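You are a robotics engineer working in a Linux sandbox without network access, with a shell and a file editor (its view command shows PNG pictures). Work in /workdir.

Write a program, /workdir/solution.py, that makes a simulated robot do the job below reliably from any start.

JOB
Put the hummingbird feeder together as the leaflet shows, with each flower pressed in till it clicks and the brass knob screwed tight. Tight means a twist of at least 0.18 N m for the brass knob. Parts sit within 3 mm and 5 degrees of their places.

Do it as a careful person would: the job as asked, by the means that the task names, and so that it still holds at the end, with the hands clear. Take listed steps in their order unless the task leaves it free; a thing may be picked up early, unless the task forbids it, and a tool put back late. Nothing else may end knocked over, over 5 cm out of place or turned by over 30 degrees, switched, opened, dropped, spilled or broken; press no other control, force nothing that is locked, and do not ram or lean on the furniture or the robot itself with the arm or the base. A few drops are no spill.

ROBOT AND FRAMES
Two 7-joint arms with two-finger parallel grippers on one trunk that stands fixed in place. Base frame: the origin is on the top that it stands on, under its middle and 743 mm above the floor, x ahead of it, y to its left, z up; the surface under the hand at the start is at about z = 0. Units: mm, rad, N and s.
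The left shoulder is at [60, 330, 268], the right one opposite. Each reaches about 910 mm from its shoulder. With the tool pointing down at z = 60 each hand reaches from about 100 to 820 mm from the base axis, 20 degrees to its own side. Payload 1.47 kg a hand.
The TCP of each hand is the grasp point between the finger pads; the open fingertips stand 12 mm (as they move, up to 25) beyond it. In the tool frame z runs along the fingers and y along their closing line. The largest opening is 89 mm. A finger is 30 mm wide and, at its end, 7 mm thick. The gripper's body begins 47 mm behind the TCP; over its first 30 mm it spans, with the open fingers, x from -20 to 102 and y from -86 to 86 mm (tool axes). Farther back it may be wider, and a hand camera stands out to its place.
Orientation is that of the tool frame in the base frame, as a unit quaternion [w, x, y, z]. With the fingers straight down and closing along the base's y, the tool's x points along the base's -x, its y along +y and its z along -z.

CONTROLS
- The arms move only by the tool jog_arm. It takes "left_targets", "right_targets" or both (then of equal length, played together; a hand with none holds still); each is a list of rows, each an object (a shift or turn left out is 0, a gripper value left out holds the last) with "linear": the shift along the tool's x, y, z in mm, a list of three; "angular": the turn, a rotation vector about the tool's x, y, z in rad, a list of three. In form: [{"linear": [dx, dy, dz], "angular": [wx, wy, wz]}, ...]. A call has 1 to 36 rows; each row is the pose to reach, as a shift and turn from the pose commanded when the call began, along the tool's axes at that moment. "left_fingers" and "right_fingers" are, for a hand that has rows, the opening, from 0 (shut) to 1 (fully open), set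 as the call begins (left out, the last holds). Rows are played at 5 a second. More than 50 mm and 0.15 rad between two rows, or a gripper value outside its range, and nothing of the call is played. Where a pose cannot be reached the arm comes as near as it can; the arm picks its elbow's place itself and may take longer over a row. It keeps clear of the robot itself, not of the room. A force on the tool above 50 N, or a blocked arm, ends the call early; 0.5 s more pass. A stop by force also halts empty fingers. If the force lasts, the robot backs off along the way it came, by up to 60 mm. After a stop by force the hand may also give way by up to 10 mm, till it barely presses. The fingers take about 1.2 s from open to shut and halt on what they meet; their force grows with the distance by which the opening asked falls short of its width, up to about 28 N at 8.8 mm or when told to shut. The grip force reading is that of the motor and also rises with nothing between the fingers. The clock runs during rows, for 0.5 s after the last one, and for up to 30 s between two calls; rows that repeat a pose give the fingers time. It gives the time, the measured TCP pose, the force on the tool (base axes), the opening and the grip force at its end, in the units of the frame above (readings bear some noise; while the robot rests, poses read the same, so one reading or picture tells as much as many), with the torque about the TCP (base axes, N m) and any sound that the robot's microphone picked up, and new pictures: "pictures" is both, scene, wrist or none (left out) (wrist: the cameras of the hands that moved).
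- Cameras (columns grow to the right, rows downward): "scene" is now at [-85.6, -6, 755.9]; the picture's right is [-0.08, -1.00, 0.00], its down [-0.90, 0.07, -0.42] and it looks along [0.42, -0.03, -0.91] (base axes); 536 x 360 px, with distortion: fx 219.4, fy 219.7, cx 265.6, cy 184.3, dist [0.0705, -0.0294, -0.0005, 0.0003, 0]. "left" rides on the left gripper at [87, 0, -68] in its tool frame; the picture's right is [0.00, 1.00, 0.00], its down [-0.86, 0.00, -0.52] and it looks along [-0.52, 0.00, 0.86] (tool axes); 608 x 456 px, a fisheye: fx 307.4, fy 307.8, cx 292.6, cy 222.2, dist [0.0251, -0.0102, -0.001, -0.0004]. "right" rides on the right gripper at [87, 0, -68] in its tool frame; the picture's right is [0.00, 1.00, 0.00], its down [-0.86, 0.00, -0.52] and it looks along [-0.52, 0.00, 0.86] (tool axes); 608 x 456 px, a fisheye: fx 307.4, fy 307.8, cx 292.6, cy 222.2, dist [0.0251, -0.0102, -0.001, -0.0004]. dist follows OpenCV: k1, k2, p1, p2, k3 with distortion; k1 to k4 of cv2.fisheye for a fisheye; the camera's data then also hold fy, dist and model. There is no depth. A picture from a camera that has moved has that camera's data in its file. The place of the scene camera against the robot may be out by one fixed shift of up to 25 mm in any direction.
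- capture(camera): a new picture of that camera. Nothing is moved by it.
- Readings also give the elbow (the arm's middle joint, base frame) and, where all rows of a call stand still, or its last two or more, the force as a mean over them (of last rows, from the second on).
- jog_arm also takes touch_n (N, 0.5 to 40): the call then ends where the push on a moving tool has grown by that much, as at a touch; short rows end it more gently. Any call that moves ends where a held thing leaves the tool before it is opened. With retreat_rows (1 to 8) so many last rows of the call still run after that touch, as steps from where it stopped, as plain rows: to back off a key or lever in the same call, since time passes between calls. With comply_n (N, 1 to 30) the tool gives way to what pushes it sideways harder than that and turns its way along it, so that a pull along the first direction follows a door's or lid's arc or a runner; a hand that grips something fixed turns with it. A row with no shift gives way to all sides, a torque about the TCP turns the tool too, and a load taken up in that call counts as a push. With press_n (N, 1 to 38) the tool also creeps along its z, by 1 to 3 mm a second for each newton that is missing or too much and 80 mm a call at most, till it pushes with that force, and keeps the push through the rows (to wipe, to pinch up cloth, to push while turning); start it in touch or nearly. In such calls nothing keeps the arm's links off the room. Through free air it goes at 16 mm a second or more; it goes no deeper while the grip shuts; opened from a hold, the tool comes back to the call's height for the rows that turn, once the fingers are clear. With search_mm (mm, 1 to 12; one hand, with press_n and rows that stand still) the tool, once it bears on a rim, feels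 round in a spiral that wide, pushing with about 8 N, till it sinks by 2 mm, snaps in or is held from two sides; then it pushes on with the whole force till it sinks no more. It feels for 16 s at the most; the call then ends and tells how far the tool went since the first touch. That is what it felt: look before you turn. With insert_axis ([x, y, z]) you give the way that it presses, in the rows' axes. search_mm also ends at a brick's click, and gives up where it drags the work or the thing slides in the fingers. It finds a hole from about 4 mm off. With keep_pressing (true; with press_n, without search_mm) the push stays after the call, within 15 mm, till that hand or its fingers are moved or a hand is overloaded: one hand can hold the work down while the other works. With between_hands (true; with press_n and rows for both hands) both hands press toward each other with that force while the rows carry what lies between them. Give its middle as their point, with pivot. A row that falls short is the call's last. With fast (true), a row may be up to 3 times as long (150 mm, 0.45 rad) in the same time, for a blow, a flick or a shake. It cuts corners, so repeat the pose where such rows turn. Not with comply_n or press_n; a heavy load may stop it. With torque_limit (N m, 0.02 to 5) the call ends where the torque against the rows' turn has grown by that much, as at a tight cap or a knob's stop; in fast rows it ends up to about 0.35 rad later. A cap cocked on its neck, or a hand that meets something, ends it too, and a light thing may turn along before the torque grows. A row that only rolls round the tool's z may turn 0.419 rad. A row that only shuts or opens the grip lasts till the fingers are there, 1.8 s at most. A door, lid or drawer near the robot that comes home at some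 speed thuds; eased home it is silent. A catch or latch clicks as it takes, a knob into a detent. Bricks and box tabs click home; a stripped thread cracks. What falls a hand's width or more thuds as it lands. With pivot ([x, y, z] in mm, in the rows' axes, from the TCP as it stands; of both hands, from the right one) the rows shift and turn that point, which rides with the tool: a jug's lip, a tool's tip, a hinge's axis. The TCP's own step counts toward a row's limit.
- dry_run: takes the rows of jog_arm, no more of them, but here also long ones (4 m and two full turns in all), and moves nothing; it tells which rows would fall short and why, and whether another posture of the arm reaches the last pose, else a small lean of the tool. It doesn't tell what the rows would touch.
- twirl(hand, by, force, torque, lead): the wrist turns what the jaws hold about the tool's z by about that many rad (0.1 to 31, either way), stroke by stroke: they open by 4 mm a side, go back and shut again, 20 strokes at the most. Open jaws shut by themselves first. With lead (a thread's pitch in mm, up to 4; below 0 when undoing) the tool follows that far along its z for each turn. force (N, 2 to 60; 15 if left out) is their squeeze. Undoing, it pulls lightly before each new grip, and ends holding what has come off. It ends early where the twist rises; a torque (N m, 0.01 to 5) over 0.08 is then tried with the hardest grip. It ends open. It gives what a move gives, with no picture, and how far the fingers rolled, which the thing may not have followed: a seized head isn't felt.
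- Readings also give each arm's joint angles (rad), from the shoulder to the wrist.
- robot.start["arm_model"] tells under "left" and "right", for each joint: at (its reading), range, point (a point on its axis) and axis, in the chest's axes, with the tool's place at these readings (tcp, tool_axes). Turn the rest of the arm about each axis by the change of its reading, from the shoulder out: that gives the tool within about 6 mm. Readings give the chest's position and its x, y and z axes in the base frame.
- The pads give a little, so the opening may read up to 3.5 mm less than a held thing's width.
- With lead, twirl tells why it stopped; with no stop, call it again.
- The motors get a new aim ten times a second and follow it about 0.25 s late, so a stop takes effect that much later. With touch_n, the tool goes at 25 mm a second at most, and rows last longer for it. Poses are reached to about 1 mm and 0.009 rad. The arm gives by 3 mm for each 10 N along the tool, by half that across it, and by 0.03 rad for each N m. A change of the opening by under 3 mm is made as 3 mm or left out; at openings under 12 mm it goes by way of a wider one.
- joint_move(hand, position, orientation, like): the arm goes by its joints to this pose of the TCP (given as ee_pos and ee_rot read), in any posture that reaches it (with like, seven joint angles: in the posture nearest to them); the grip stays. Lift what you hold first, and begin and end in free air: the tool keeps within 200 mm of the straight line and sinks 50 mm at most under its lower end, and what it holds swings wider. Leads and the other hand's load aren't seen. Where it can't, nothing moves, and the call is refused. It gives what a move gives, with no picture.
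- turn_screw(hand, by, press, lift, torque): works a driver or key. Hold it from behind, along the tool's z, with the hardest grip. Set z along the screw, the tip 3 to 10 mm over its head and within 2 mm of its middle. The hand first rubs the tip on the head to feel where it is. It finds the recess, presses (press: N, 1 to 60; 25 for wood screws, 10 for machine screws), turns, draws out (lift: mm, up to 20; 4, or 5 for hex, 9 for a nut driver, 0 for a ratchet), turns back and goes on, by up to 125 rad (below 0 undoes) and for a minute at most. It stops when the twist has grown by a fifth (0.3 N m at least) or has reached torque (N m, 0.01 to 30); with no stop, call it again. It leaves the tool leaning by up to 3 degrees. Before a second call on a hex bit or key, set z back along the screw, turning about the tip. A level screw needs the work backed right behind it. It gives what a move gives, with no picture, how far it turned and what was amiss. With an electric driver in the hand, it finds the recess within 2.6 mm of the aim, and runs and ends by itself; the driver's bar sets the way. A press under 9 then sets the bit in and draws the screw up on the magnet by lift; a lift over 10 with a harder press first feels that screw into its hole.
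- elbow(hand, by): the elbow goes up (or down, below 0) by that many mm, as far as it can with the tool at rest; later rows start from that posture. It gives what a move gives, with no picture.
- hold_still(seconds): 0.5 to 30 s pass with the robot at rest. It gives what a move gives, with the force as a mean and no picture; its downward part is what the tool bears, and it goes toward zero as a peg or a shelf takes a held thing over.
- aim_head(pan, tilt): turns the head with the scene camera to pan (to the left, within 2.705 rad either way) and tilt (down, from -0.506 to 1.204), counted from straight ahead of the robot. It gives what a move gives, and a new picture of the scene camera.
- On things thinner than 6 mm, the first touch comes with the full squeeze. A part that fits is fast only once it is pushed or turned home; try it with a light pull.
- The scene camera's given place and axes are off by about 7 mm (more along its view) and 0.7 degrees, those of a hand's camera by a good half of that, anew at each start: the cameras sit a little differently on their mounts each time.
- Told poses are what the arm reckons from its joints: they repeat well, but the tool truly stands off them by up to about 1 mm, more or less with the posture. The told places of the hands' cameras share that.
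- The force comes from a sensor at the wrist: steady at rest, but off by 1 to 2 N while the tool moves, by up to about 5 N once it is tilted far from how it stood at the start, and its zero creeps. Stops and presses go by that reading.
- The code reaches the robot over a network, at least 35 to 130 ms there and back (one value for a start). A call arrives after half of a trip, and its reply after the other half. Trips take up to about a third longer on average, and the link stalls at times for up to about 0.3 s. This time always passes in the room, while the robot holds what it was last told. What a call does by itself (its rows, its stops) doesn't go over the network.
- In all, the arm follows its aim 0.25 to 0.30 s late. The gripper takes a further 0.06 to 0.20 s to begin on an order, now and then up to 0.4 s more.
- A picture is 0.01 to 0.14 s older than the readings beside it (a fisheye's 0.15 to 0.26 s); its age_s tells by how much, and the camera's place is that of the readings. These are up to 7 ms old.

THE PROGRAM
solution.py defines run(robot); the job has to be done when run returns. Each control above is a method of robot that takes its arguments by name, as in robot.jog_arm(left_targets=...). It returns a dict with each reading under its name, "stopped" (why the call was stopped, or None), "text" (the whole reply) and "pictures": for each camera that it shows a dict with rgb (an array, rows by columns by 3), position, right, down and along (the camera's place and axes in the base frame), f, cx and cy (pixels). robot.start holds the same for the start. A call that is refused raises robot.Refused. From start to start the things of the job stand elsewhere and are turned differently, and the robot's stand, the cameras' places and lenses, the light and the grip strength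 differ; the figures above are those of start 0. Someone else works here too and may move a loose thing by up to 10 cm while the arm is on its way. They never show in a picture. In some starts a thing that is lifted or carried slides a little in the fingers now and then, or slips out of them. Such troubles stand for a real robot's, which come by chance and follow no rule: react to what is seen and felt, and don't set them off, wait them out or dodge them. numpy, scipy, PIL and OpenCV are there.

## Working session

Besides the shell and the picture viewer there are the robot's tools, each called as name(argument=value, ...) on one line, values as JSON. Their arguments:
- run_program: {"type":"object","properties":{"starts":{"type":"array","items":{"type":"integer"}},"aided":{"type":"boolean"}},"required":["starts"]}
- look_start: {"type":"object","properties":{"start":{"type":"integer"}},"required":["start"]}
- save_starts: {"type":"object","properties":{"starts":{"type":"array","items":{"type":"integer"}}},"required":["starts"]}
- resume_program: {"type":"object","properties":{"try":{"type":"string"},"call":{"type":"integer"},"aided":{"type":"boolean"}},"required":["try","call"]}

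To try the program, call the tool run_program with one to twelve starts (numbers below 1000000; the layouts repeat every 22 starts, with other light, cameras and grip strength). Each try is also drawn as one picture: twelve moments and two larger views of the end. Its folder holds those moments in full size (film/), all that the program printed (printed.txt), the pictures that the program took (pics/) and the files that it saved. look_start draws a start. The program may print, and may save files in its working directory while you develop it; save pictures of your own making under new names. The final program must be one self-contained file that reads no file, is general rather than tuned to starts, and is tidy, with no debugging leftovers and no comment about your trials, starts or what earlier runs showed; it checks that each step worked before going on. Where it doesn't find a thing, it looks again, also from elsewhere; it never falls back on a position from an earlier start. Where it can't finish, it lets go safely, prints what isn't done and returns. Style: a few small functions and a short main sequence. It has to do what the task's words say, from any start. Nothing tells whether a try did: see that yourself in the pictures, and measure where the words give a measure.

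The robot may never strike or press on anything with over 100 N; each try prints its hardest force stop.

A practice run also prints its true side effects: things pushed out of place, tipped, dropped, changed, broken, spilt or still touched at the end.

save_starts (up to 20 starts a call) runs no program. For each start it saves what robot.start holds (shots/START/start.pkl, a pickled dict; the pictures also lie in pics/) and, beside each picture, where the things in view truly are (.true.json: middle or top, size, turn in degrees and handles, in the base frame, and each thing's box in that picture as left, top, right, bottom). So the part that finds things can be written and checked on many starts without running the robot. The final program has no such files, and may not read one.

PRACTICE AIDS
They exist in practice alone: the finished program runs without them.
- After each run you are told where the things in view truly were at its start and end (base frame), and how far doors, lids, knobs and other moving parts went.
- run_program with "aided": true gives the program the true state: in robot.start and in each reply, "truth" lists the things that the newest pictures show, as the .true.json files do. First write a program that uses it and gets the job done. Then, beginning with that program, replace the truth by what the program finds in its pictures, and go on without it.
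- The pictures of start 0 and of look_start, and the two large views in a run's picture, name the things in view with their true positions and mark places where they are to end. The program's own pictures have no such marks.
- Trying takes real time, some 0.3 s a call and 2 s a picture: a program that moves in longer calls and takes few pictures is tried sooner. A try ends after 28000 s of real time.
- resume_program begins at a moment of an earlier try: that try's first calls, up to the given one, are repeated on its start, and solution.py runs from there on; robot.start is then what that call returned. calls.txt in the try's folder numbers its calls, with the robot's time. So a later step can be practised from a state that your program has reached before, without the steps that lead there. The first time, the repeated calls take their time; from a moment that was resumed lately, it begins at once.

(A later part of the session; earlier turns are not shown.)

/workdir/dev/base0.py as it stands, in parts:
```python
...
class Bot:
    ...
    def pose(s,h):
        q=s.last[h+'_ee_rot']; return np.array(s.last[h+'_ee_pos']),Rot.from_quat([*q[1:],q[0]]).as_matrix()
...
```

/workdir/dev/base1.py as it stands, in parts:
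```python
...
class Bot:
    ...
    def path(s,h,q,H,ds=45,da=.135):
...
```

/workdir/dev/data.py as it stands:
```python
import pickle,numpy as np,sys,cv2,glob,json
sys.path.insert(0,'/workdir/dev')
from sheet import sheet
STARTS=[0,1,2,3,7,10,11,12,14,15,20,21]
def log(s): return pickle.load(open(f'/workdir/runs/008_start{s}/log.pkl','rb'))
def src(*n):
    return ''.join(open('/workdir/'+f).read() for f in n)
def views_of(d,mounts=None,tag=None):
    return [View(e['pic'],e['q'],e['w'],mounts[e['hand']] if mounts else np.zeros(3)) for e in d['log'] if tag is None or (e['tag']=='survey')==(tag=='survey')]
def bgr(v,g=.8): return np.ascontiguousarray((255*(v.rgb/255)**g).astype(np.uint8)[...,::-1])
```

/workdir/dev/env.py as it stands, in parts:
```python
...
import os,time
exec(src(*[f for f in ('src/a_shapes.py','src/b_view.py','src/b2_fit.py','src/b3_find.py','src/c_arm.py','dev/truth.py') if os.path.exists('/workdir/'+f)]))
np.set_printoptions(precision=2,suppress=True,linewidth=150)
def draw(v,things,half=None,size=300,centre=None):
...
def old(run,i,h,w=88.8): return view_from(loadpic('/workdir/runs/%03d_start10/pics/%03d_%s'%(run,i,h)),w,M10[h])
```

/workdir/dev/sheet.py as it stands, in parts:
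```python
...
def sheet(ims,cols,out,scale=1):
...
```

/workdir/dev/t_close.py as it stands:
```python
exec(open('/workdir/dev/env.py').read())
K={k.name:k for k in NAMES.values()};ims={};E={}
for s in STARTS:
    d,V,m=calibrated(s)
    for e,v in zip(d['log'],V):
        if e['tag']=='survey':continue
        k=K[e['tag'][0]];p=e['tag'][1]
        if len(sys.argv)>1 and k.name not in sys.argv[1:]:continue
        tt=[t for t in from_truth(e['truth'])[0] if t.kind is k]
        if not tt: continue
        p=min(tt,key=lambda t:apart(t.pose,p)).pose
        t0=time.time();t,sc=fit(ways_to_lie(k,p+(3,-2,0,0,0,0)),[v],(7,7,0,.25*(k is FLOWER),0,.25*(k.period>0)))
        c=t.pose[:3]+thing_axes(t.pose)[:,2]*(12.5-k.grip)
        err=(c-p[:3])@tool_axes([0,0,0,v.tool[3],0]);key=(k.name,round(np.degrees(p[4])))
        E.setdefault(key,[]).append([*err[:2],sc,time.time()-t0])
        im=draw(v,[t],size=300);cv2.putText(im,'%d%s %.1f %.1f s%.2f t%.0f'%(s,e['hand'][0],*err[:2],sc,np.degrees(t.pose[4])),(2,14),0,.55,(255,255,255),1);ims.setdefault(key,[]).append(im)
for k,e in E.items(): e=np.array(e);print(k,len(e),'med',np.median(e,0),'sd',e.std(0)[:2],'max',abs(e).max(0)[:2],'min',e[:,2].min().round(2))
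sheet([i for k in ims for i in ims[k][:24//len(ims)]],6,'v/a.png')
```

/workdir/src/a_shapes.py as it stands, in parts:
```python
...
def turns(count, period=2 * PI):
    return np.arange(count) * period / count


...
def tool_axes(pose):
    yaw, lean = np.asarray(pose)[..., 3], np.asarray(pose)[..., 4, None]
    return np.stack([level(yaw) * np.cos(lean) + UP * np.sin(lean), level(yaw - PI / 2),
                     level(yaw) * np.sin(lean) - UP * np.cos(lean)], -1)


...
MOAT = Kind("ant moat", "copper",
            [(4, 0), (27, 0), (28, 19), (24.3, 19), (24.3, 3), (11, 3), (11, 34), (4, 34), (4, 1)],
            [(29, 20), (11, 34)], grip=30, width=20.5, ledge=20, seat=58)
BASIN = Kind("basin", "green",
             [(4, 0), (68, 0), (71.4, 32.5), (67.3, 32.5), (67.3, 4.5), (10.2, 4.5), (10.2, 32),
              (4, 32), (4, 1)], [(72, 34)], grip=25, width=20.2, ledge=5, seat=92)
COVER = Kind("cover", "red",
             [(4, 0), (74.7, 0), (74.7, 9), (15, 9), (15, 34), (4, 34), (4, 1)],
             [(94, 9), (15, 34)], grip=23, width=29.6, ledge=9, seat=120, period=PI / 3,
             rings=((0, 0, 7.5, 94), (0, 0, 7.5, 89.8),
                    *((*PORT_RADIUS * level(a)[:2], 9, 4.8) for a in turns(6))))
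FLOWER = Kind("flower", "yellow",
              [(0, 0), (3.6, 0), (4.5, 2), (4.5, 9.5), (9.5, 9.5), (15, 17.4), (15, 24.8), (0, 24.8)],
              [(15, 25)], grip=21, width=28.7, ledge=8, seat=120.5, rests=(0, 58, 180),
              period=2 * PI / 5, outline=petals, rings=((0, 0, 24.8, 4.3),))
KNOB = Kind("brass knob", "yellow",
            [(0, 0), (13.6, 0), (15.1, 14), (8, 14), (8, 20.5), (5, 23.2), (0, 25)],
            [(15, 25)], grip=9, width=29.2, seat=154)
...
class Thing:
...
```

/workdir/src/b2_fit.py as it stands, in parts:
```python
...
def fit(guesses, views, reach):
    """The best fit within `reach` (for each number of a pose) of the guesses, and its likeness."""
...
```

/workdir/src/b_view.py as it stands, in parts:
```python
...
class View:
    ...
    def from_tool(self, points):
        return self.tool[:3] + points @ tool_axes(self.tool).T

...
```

```bash
cd /workdir && python3 - <<'E'
s=open('src/a_shapes.py').read()
s=s.replace('''[(4, 0), (68, 0), (71.4, 32.5), (67.3, 32.5), (67.3, 4.5), (10.2, 4.5), (10.2, 32),
              (4, 32), (4, 1)], [(72, 34)], grip=25, width=20.2, ledge=5''','''[(4, 0), (68, 0), (71, 34), (67, 34), (67, 6), (10.2, 6), (10.2, 34), (4, 34), (4, 1)],
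             [(72, 34)], grip=25, width=20.2, ledge=6''')
s=s.replace('(4.5, 9.5), (9.5, 9.5), (15, 17.4), (15, 24.8), (0, 24.8)','(4.5, 9), (9.5, 9), (15, 17), (15, 24.2), (0, 24.2)').replace('(0, 0, 24.8, 4.3)','(0, 0, 24.2, 4.3)')
open('src/a_shapes.py','w').write(s)
E
python3 dev/t_close.py flower basin; cat > dev/t_held.py <<'E'
exec(open('/workdir/dev/env.py').read())
ims=[]
def H(r,i): return 'left' if os.path.exists('runs/%03d_start10/pics/%03d_left.png'%(r,i)) else 'right'
for r,i,k,zt in [(4,82,MOAT,49),(4,89,MOAT,49),(4,108,BASIN,42),(5,86,COVER,42),(6,112,FLOWER,35.5),(6,115,FLOWER,35.5),(6,117,FLOWER,35.5),(6,143,FLOWER,35.5),(6,146,FLOWER,35.5),(6,171,FLOWER,35.5),(6,173,FLOWER,35.5),(6,201,KNOB,29),(6,204,KNOB,29)]:
    v=old(r,i,H(r,i),k.width);p=v.from_tool(np.array([0,0,zt-k.grip]));o=''
    G=[Thing(k,np.array([*p,v.tool[3],0,sp])) for sp in (turns(4,k.period) if k.period else [0])]
    for R in ((4,4,0,0,0,.2*(k.period>0)),(4,4,3,0,0,.2*(k.period>0)),(4,4,0,0,.15,.2*(k.period>0))):
        t,sc=fit(G,[v],R);o+='%s t%.1f s%.2f | '%((t.pose[:3]-v.tool[:3])@tool_axes(v.tool),np.degrees(t.pose[4]),sc)
    print(r,i,k.name,o);ims.append(draw(v,[t],size=360))
sheet(ims,5,'v/a.png')
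E
python3 dev/t_held.py
```

```text
('basin', 0) 12 med [-0.59 -0.34  0.5   0.15] sd [1.04 0.79] max [2.14 1.33] min 0.42
('flower', 0) 29 med [ 0.43 -0.27  0.7   0.4 ] sd [0.79 0.61] max [2.03 1.39] min 0.65
('flower', 58) 6 med [ 0.45 -0.81  0.51  0.41] sd [1.03 1.47] max [1.97 2.99] min 0.33
('flower', 180) 8 med [-0.56 -0.17  0.53  0.41] sd [0.35 0.36] max [1.2  1.01] min 0.51
4 82 ant moat [-1.91  0.07 19.  ] t0.0 s0.52 | [-1.44  0.03 18.28] t0.0 s0.54 | [-1.93  0.05 19.  ] t0.4 s0.53 | 
4 89 ant moat [ 0.43 -0.13 19.  ] t0.0 s0.46 | [-0.83 -0.19 21.21] t0.0 s0.54 | [ 0.56 -0.12 19.  ] t1.7 s0.49 | 
4 108 basin [-0.61  0.11 17.  ] t0.0 s0.41 | [-0.52  0.06 16.48] t0.0 s0.45 | [-0.59  0.05 17.  ] t-0.0 s0.41 | 
5 86 cover [ 0.52  0.33 19.  ] t0.0 s0.53 | [ 0.6   0.26 18.77] t0.0 s0.53 | [ 0.4   0.32 19.  ] t-0.1 s0.53 | 
6 112 flower [ 2.81 -0.21 14.51] t0.0 s0.37 | [ 1.65  0.04 15.67] t0.0 s0.38 | [ 2.66 -0.09 14.51] t-2.8 s0.38 | 
6 115 flower [ 2.54  0.2  14.48] t0.0 s0.38 | [ 1.01  0.15 16.19] t0.0 s0.42 | [ 2.44  0.16 14.48] t-0.7 s0.38 | 
6 117 flower [ 2.44 -0.03 14.49] t0.0 s0.35 | [ 1.64  0.21 15.37] t0.0 s0.38 | [ 4.36  1.97 14.47] t12.3 s0.29 | 
6 143 flower [ 1.25 -0.06 14.5 ] t0.0 s0.37 | [ 1.3   0.   14.38] t0.0 s0.36 | [ 1.12 -0.05 14.5 ] t-1.7 s0.37 | 
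6 146 flower [ 0.96 -0.02 14.5 ] t0.0 s0.40 | [ 0.34  0.08 15.2 ] t0.0 s0.40 | [ 0.9   0.03 14.5 ] t-1.2 s0.40 | 
6 171 flower [ 0.99  0.15 14.5 ] t0.0 s0.38 | [ 0.36  0.09 15.18] t0.0 s0.38 | [ 4.2  -0.43 14.49] t13.1 s0.29 | 
6 173 flower [ 0.63  0.07 14.5 ] t0.0 s0.38 | [-0.81  0.09 16.11] t0.0 s0.40 | [ 3.74 -0.57 14.49] t12.7 s0.30 | 
6 201 brass knob [-1.51  1.49 20.  ] t0.0 s0.38 | [-3.99  1.28 22.88] t0.0 s0.39 | [-1.14 -0.02 20.  ] t1.9 s0.38 | 
6 204 brass knob [-1.4 -0.3 20. ] t0.0 s0.34 | [-3.68  0.54 22.64] t0.0 s0.36 | [-1.33 -0.3  20.  ] t-0.3 s0.34 | 
```

View /workdir/v/a.png

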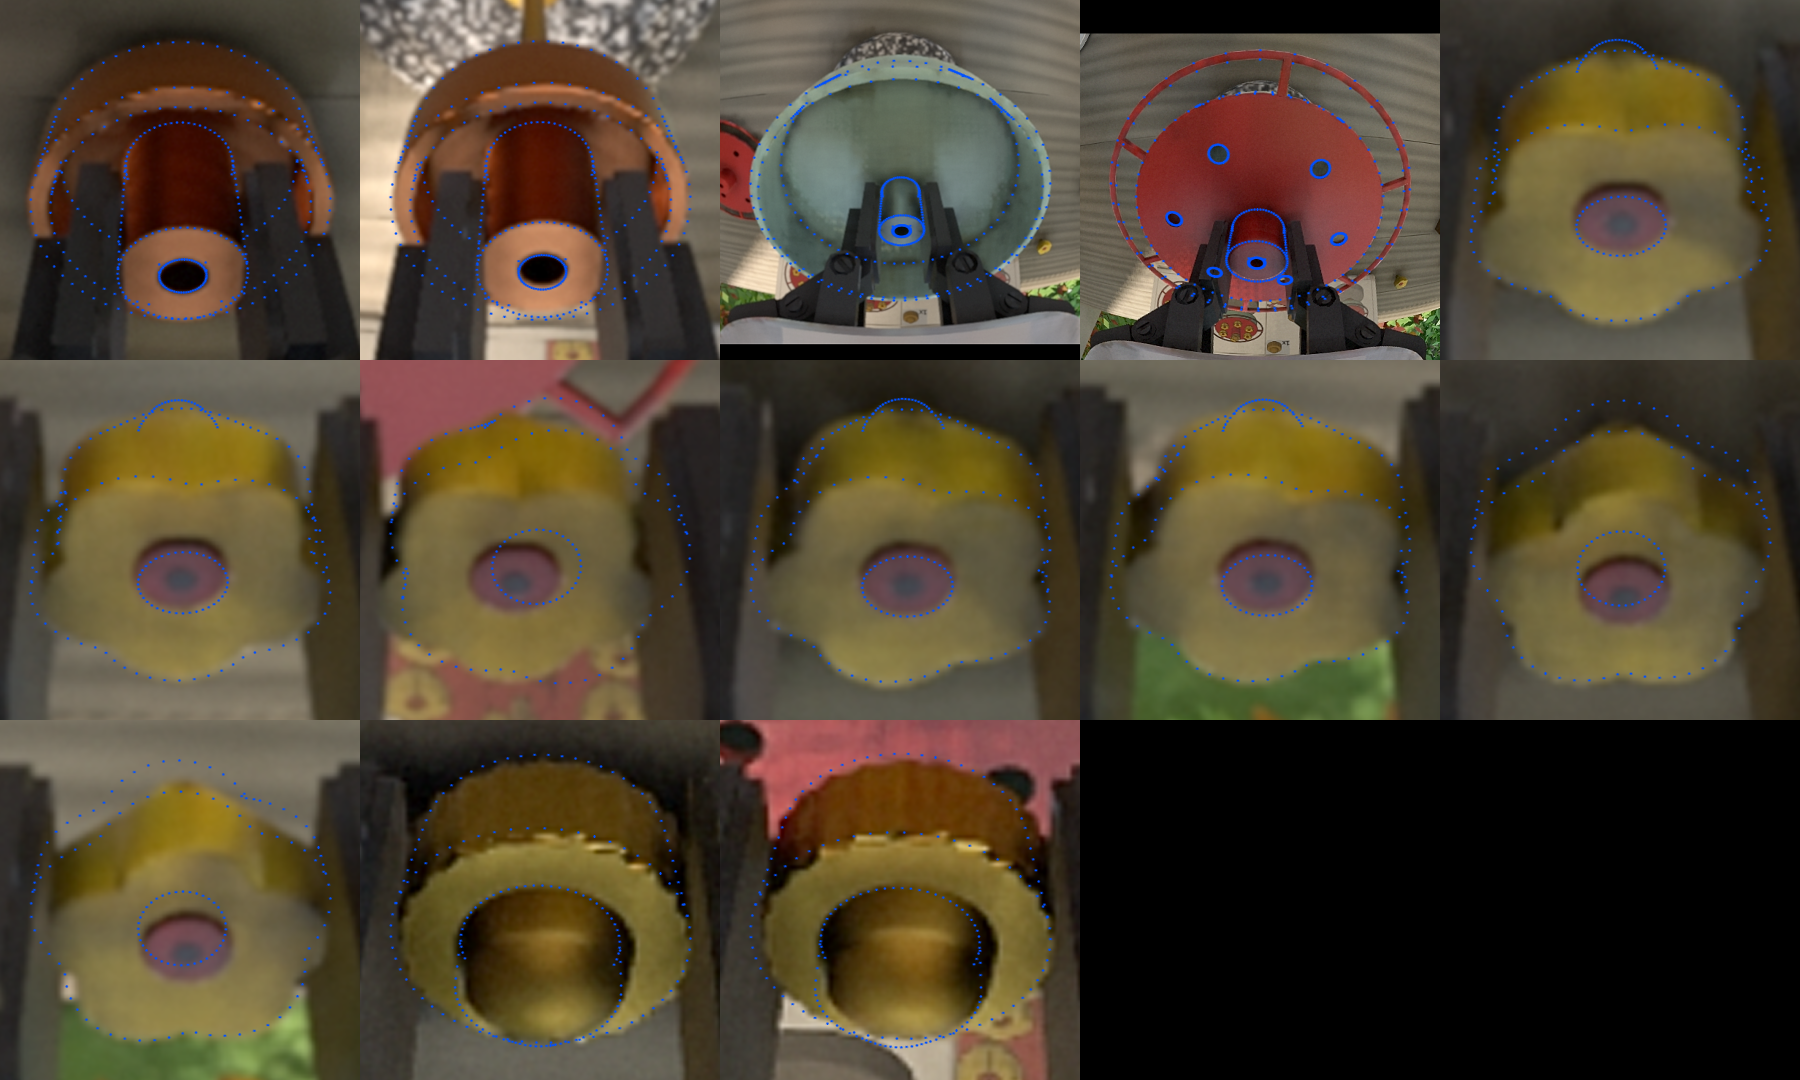

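```bash
cd /workdir && cat dev/base1.py | head -60; sed -n 1,60p runs/006_start10/printed.txt | cut -c1-330
```

```text
import numpy as np, cv2, time, json
from scipy.spatial.transform import Rotation
SHOULDER={'left':np.array([60.,330,268]),'right':np.array([60.,-330,268])}
SIDE={'left':1,'right':-1}
def wrap(a): return (a+np.pi)%(2*np.pi)-np.pi
def frame(q):
    T=np.eye(4);T[:3,:3]=Rotation.from_euler('ZYX',[q[3],-q[4],np.pi]).as_matrix();T[:3,3]=q[:3];return T
def polar(h,q):
    d=np.array(q[:2])-SHOULDER[h][:2];a=np.arctan2(d[1],d[0]);return np.array([np.hypot(*d),a,q[2],wrap(q[3]-a),q[4]])
def cart(h,p): return np.array([*(SHOULDER[h][:2]+p[0]*np.array([np.cos(p[1]),np.sin(p[1])])),p[2],p[3]+p[1],p[4]])
class Bot:
    def __init__(s,r): s.r=r;s.last=r.start
    def T(s,h):
        T=np.eye(4);T[:3,:3]=Rotation.from_quat(s.last[h+'_ee_rot'],scalar_first=True).as_matrix();T[:3,3]=s.last[h+'_ee_pos'];return T
    def q(s,h):
        T=s.T(h);e=Rotation.from_matrix(T[:3,:3]).as_euler('ZYX');return np.array([*T[:3,3],e[0],-e[1]])
    def path(s,h,q,H,ds=45,da=.135):
        a,b=polar(h,s.q(h)),polar(h,q)
        j7=SIDE[h]*s.last[h+'_joint angles'][6]; a[3]=j7+wrap(a[3]-j7)
        W=[a,a.copy(),b.copy(),b];W[1][2]=max(H,a[2]);W[2][2]=max(H,b[2]);out=[]
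        for u,v in zip(W,W[1:]):
            c=np.array([cart(h,p) for p in np.linspace(u,v,21)]);d=np.diff(c,axis=0)*20
            n=int(np.ceil(max(np.linalg.norm(d[:,:3],axis=1).max()/ds,np.linalg.norm(d[:,3:],axis=1).max()/da)))
            out+=[cart(h,p) for p in np.linspace(u,v,n+1)[1:]]
        return out
    def rows(s,h,P):
        I=np.linalg.inv(s.T(h));return [dict(linear=D[:3,3].tolist(),angular=Rotation.from_matrix(D[:3,:3]).as_rotvec().tolist()) for D in (I@frame(q) for q in P)]
    def play(s,h,P,w=None,tag=None,**kw):
        for i in range(0,len(P),36):
            a={h+'_targets':s.rows(h,P[i:i+36])}
            if w is not None:a[h+'_fingers']=min(1,w/89)
            s.last=s.r.jog_arm(**a,**kw)
            if s.last['stopped']:break
        if tag or s.last['stopped'] or 'reach' in s.last['text']: show(s,h,tag,P[-1])
    def go(s,h,q,H=0,**kw):
        P=s.path(h,q,H);s.play(h,P+[P[-1]]*2,**kw)
    def dry(s,h,q,H=0): return s.r.dry_run(**{h+'_targets':s.rows(h,s.path(h,q,H,120,.5))})
    def cap(s,h): return s.r.capture(camera=h)
def show(b,h,tag,q=None):
    r=b.last
    extra=[l.replace("the force on the tool changed by as much as was asked; the commanded pose now lies on the row's line, as far along as the tool got",'touch') for l in r['text'].split('\n') if not l.startswith(('left_','right_','chest','head ','clock')) and 'joints allow' not in l]
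    print(tag,r['clock'],r[h+'_ee_pos'],'' if q is None else (b.q(h)-q)[:3].round(1),'F',r[h+'_force'],'w',r[h+'_width'],*extra)
grip 114.0 [264.7, -59.8, 188.9] F [0.2, 0.7, -0.1] Tz 0.0 w 29.6 28.4
search 123.0 [265.6, -59.9, 162.5] F [-0.5, -0.1, 0.2] Tz 0.0 w 29.6 27.5 the right tool went since the first touch: [0.5, -0.9, -0.5] stopped in row 2 (right hand): it sank and bears again, or is held from two sides; the commanded pose is now the measured one
open 124.2 [265.6, -60.0, 162.4] F [0.0, -0.1, -0.2] Tz 0.0 w 44.0 0.1
[('r foot', [265.0, -60.0, 84.0], -93.0, 0), ('t moat', [265.0, -60.0, 75.0], 22.0, 0), (' basin', [265.0, -60.0, 109.0], -88.0, 0), (' cover', [266.0, -60.0, 137.0], 80.0, 0)]
above [[0.5, -0.4, -0.3], [-0.4, -0.4, -0.1], [0.9, 0.6, 1.2]] [-0.4 -0.7 -1. ]
down 135.9 [383.6, 425.3, 36.2] F [-0.3, -0.1, -0.1] Tz 0.01 w 44.4 0.0
grip 137.3 [383.6, 425.2, 36.7] F [-0.2, -0.2, 0.3] Tz 0.01 w 28.7 27.9
over [[-0.4, 0.0, 0.7], [-0.3, -0.1, 0.4], [0.5, 0.1, -0.4]] [-0.7  0.  -0.4]
touch 149.9 [274.9, -11.1, 158.5] F [-0.5, 0.4, 1.3] Tz 0.0 w 28.7 27.5 stopped in row 13 (left hand): touch
search 157.9 [272.9, -9.2, 156.7] F [-0.7, -0.6, 1.1] Tz 0.0 w 28.7 27.6 the left tool went since the first touch: [-3.1, 2.2, -1.1] heard: snap stopped in row 2 (left hand): it sank and bears again, or is held from two sides; the commanded pose is now the measured one
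press 159.7 [276.1, -10.0, 154.5] F [-0.4, 8.8, 23.1] Tz -0.03 w 28.7 27.7
pull 161.8 [276.2, -10.0, 154.5] F [1.3, 7.4, 19.5] Tz 0.02 w 28.7 28.2
open 163.4 [275.9, -9.9, 154.7] F [-0.1, -0.1, 0.0] Tz 0.01 w 37.2 0.1
STOP 164.8 [272.2, -10.3, 230.3] F [0.0, 0.1, -0.2] Tz 0.01 w 37.2 0.0
[('r foot', [265.0, -60.0, 84.0], -93.0, 0), ('t moat', [265.0, -59.0, 75.0], 23.0, 1), (' basin', [265.0, -60.0, 109.0], -89.0, 1), (' cover', [265.0, -60.0, 137.0], 78.0, 1), ('flower', [275.0, -11.0, 133.0], -55.0, 1)]
above [[1.1, -0.5, -0.3], [0.2, 0.5, -0.2], [-0.6, -0.7, 0.1]] [-0.5  0.6  0.5]
down 173.8 [533.9, 222.2, 35.1] F [-0.3, 0.1, 0.0] Tz 0.02 w 44.4 0.0
grip 175.2 [533.0, 222.3, 35.5] F [-0.2, -0.1, 0.3] Tz 0.01 w 28.4 28.2
over [[-0.9, -0.2, -0.8], [0.2, -0.1, 0.0], [0.1, -0.1, -0.1]] [ 0.1 -0.1 -0.1]
touch 185.8 [228.3, -27.3, 163.0] F [-0.4, 0.3, -0.2] Tz 0.01 w 28.4 28.1 stopped in row 11 (left hand): touch
search 195.6 [226.1, -27.3, 155.0] F [-1.1, 0.7, 1.0] Tz 0.01 w 27.5 28.0 the left tool went since the first touch: [-1.8, 0.5, -1.6] heard: snap stopped in row 2 (left hand): it sank and bears again, or is held from two sides; the commanded pose is now the measured one
pull 197.7 [226.5, -27.2, 156.5] F [-0.1, -0.4, -1.4] Tz 0.01 w 27.5 27.4
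open 198.9 [226.5, -27.2, 156.5] F [-0.3, -0.1, 0.0] Tz 0.01 w 37.2 0.0
[('r foot', [265.0, -60.0, 84.0], -93.0, 0), ('t moat', [265.0, -60.0, 75.0], 23.0, 0), (' basin', [265.0, -60.0, 109.0], -87.0, 0), (' cover', [265.0, -60.0, 137.0], 80.0, 0), ('flower', [274.0, -10.0, 134.0], -53.0, 0), ('flower', [227.0, -27.0, 134.0], 3.0, 0)]
above [[0.4, 0.4, -0.4], [-0.3, 0.2, -0.4], [-0.2, 0.1, -0.3]] [-0.1 -0.9  0.9]
down 210.1 [500.7, 340.0, 35.4] F [-0.4, 0.1, 0.2] Tz 0.01 w 44.4 0.2
grip 211.5 [500.7, 340.2, 35.4] F [-0.3, 0.0, 0.3] Tz 0.01 w 28.7 28.2
over [[0.4, -1.1, -1.0], [0.4, 0.1, 0.4], [-0.6, -0.2, 0.5]] [ 0.6 -0.  -0.7]
touch 223.9 [217.8, -76.1, 157.6] F [-0.3, -0.1, 2.1] Tz 0.0 w 28.7 27.8
search 241.1 [218.0, -76.0, 156.3] F [0.4, 1.5, 9.5] Tz 0.02 w 28.7 28.1 the left tool went since the first touch: [-0.2, 0.4, -0.9]
pull 243.2 [217.3, -75.4, 156.7] F [1.4, 0.7, 5.9] Tz 0.01 w 28.7 28.0
open 244.6 [217.4, -75.1, 156.7] F [-0.3, -0.1, 0.2] Tz 0.01 w 37.2 0.1
[('r foot', [265.0, -60.0, 84.0], -93.0, 0), ('t moat', [265.0, -60.0, 75.0], 23.0, 1), (' basin', [265.0, -60.0, 109.0], -89.0, 1), (' cover', [265.0, -59.0, 137.0], 78.0, 1), ('flower', [275.0, -11.0, 134.0], -55.0, 1), ('flower', [228.0, -26.0, 133.0], 2.0, 1), ('flower', [218.0, -75.0, 134.0], 55.0, 1)]
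above [[-0.6, 0.1, 0.5], [0.6, 0.2, -0.5], [-0.5, 0.2, 0.7]] [-0.2 -0.9 -0.4]
down 258.0 [464.8, -477.1, 29.2] F [-0.1, -0.3, 0.0] Tz -0.01 w 44.0 0.0
grip 259.4 [464.7, -477.1, 29.3] F [0.0, -0.5, 0.1] Tz 0.0 w 29.2 27.7
over [[-0.1, 0.2, 0.6], [0.0, 0.1, -0.2]] [ 0.   0.1 -0.2]
touch 269.1 [264.7, -59.7, 190.7] F [0.3, 0.0, -0.1] Tz 0.01 w 29.2 28.0 stopped in row 9 (right hand): touch
search 275.1 [264.8, -59.9, 190.4] F [-0.1, 0.3, -1.0] Tz -0.03 w 28.7 27.6 the right tool went since the first touch: [0.0, -0.2, -0.3] stopped in row 2 (right hand): it sank and bears again, or is held from two sides; the commanded pose is now the measured one
[('r foot', [265.0, -60.0, 84.0], -93.0, 0), ('t moat', [265.0, -60.0, 75.0], 23.0, 0), (' basin', [265.0, -60.0, 109.0], -89.0, 0), (' cover', [265.0, -60.0, 137.0], 78.0, 0), ('flower', [276.0, -11.0, 134.0], -55.0, 0), ('flower', [228.0, -26.0, 134.0], 1.0, 0), ('flower', [218.0, -75.0, 135.0], 55.0, 0), ('s knob', [265.0, -6
twirl 341.7 [264.5, -59.6, 186.1] F [0.2, -0.2, -0.2] Tz 0.0 w 44.4 0.0 fingers rolled: 21.118 strokes: 7
[('r foot', [265.0, -60.0, 84.0], -93.0, 0), ('t moat', [265.0, -60.0, 75.0], 23.0, 0), (' basin', [265.0, -60.0, 109.0], -89.0, 0), (' cover', [266.0, -60.0, 137.0], 78.0, 0), ('flower', [276.0, -11.0, 134.0], -55.0, 0), ('flower', [228.0, -26.0, 134.0], 1.0, 0), ('flower', [218.0, -75.0, 135.0], 55.0, 0), ('s knob', [265.0, -6
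twirl 405.3 [265.0, -58.9, 182.8] F [0.2, -0.4, -0.2] Tz -0.01 w 44.4 0.0 fingers rolled: 16.057 strokes: 6
[('r foot', [265.0, -60.0, 84.0], -93.0, 0), ('t moat', [265.0, -60.0, 75.0], 23.0, 0), (' basin', [265.0, -60.0, 109.0], -89.0, 0), (' cover', [266.0, -60.0, 137.0], 78.0, 0), ('flower', [276.0, -11.0, 134.0], -55.0, 0), ('flower', [228.0, -26.0, 134.0], 1.0, 0), ('flower', [218.0, -75.0, 135.0], 55.0, 0), ('s knob', [265.0, -6
twirl 429.3 [264.6, -59.4, 182.7] F [0.5, -0.4, -0.3] Tz -0.02 w 44.4 0.1 fingers rolled: 0.82 strokes: 2 stopped: the twist at the wrist rose to the torque asked for
[('r foot', [265.0, -60.0, 84.0], -93.0, 0), ('t moat', [265.0, -60.0, 75.0], 23.0, 0), (' basin', [265.0, -60.0, 109.0], -89.0, 0), (' cover', [266.0, -60.0, 137.0], 78.0, 0), ('flower', [276.0, -11.0, 134.0], -55.0, 0), ('flower', [228.0, -26.0, 134.0], 1.0, 0), ('flower', [218.0, -75.0, 135.0], 55.0, 0), ('s knob', [265.0, -6
[('r foot', [265.0, -60.0, 84.0], -93.0, 0), ('t moat', [265.0, -60.0, 75.0], 23.0, 0), (' basin', [265.0, -60.0, 109.0], -89.0, 0), (' cover', [266.0, -60.0, 137.0], 78.0, 0), ('flower', [276.0, -11.0, 134.0], -55.0, 0), ('flower', [228.0, -26.0, 134.0], 1.0, 0), ('flower', [218.0, -75.0, 135.0], 55.0, 0), ('s knob', [265.0, -6
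```

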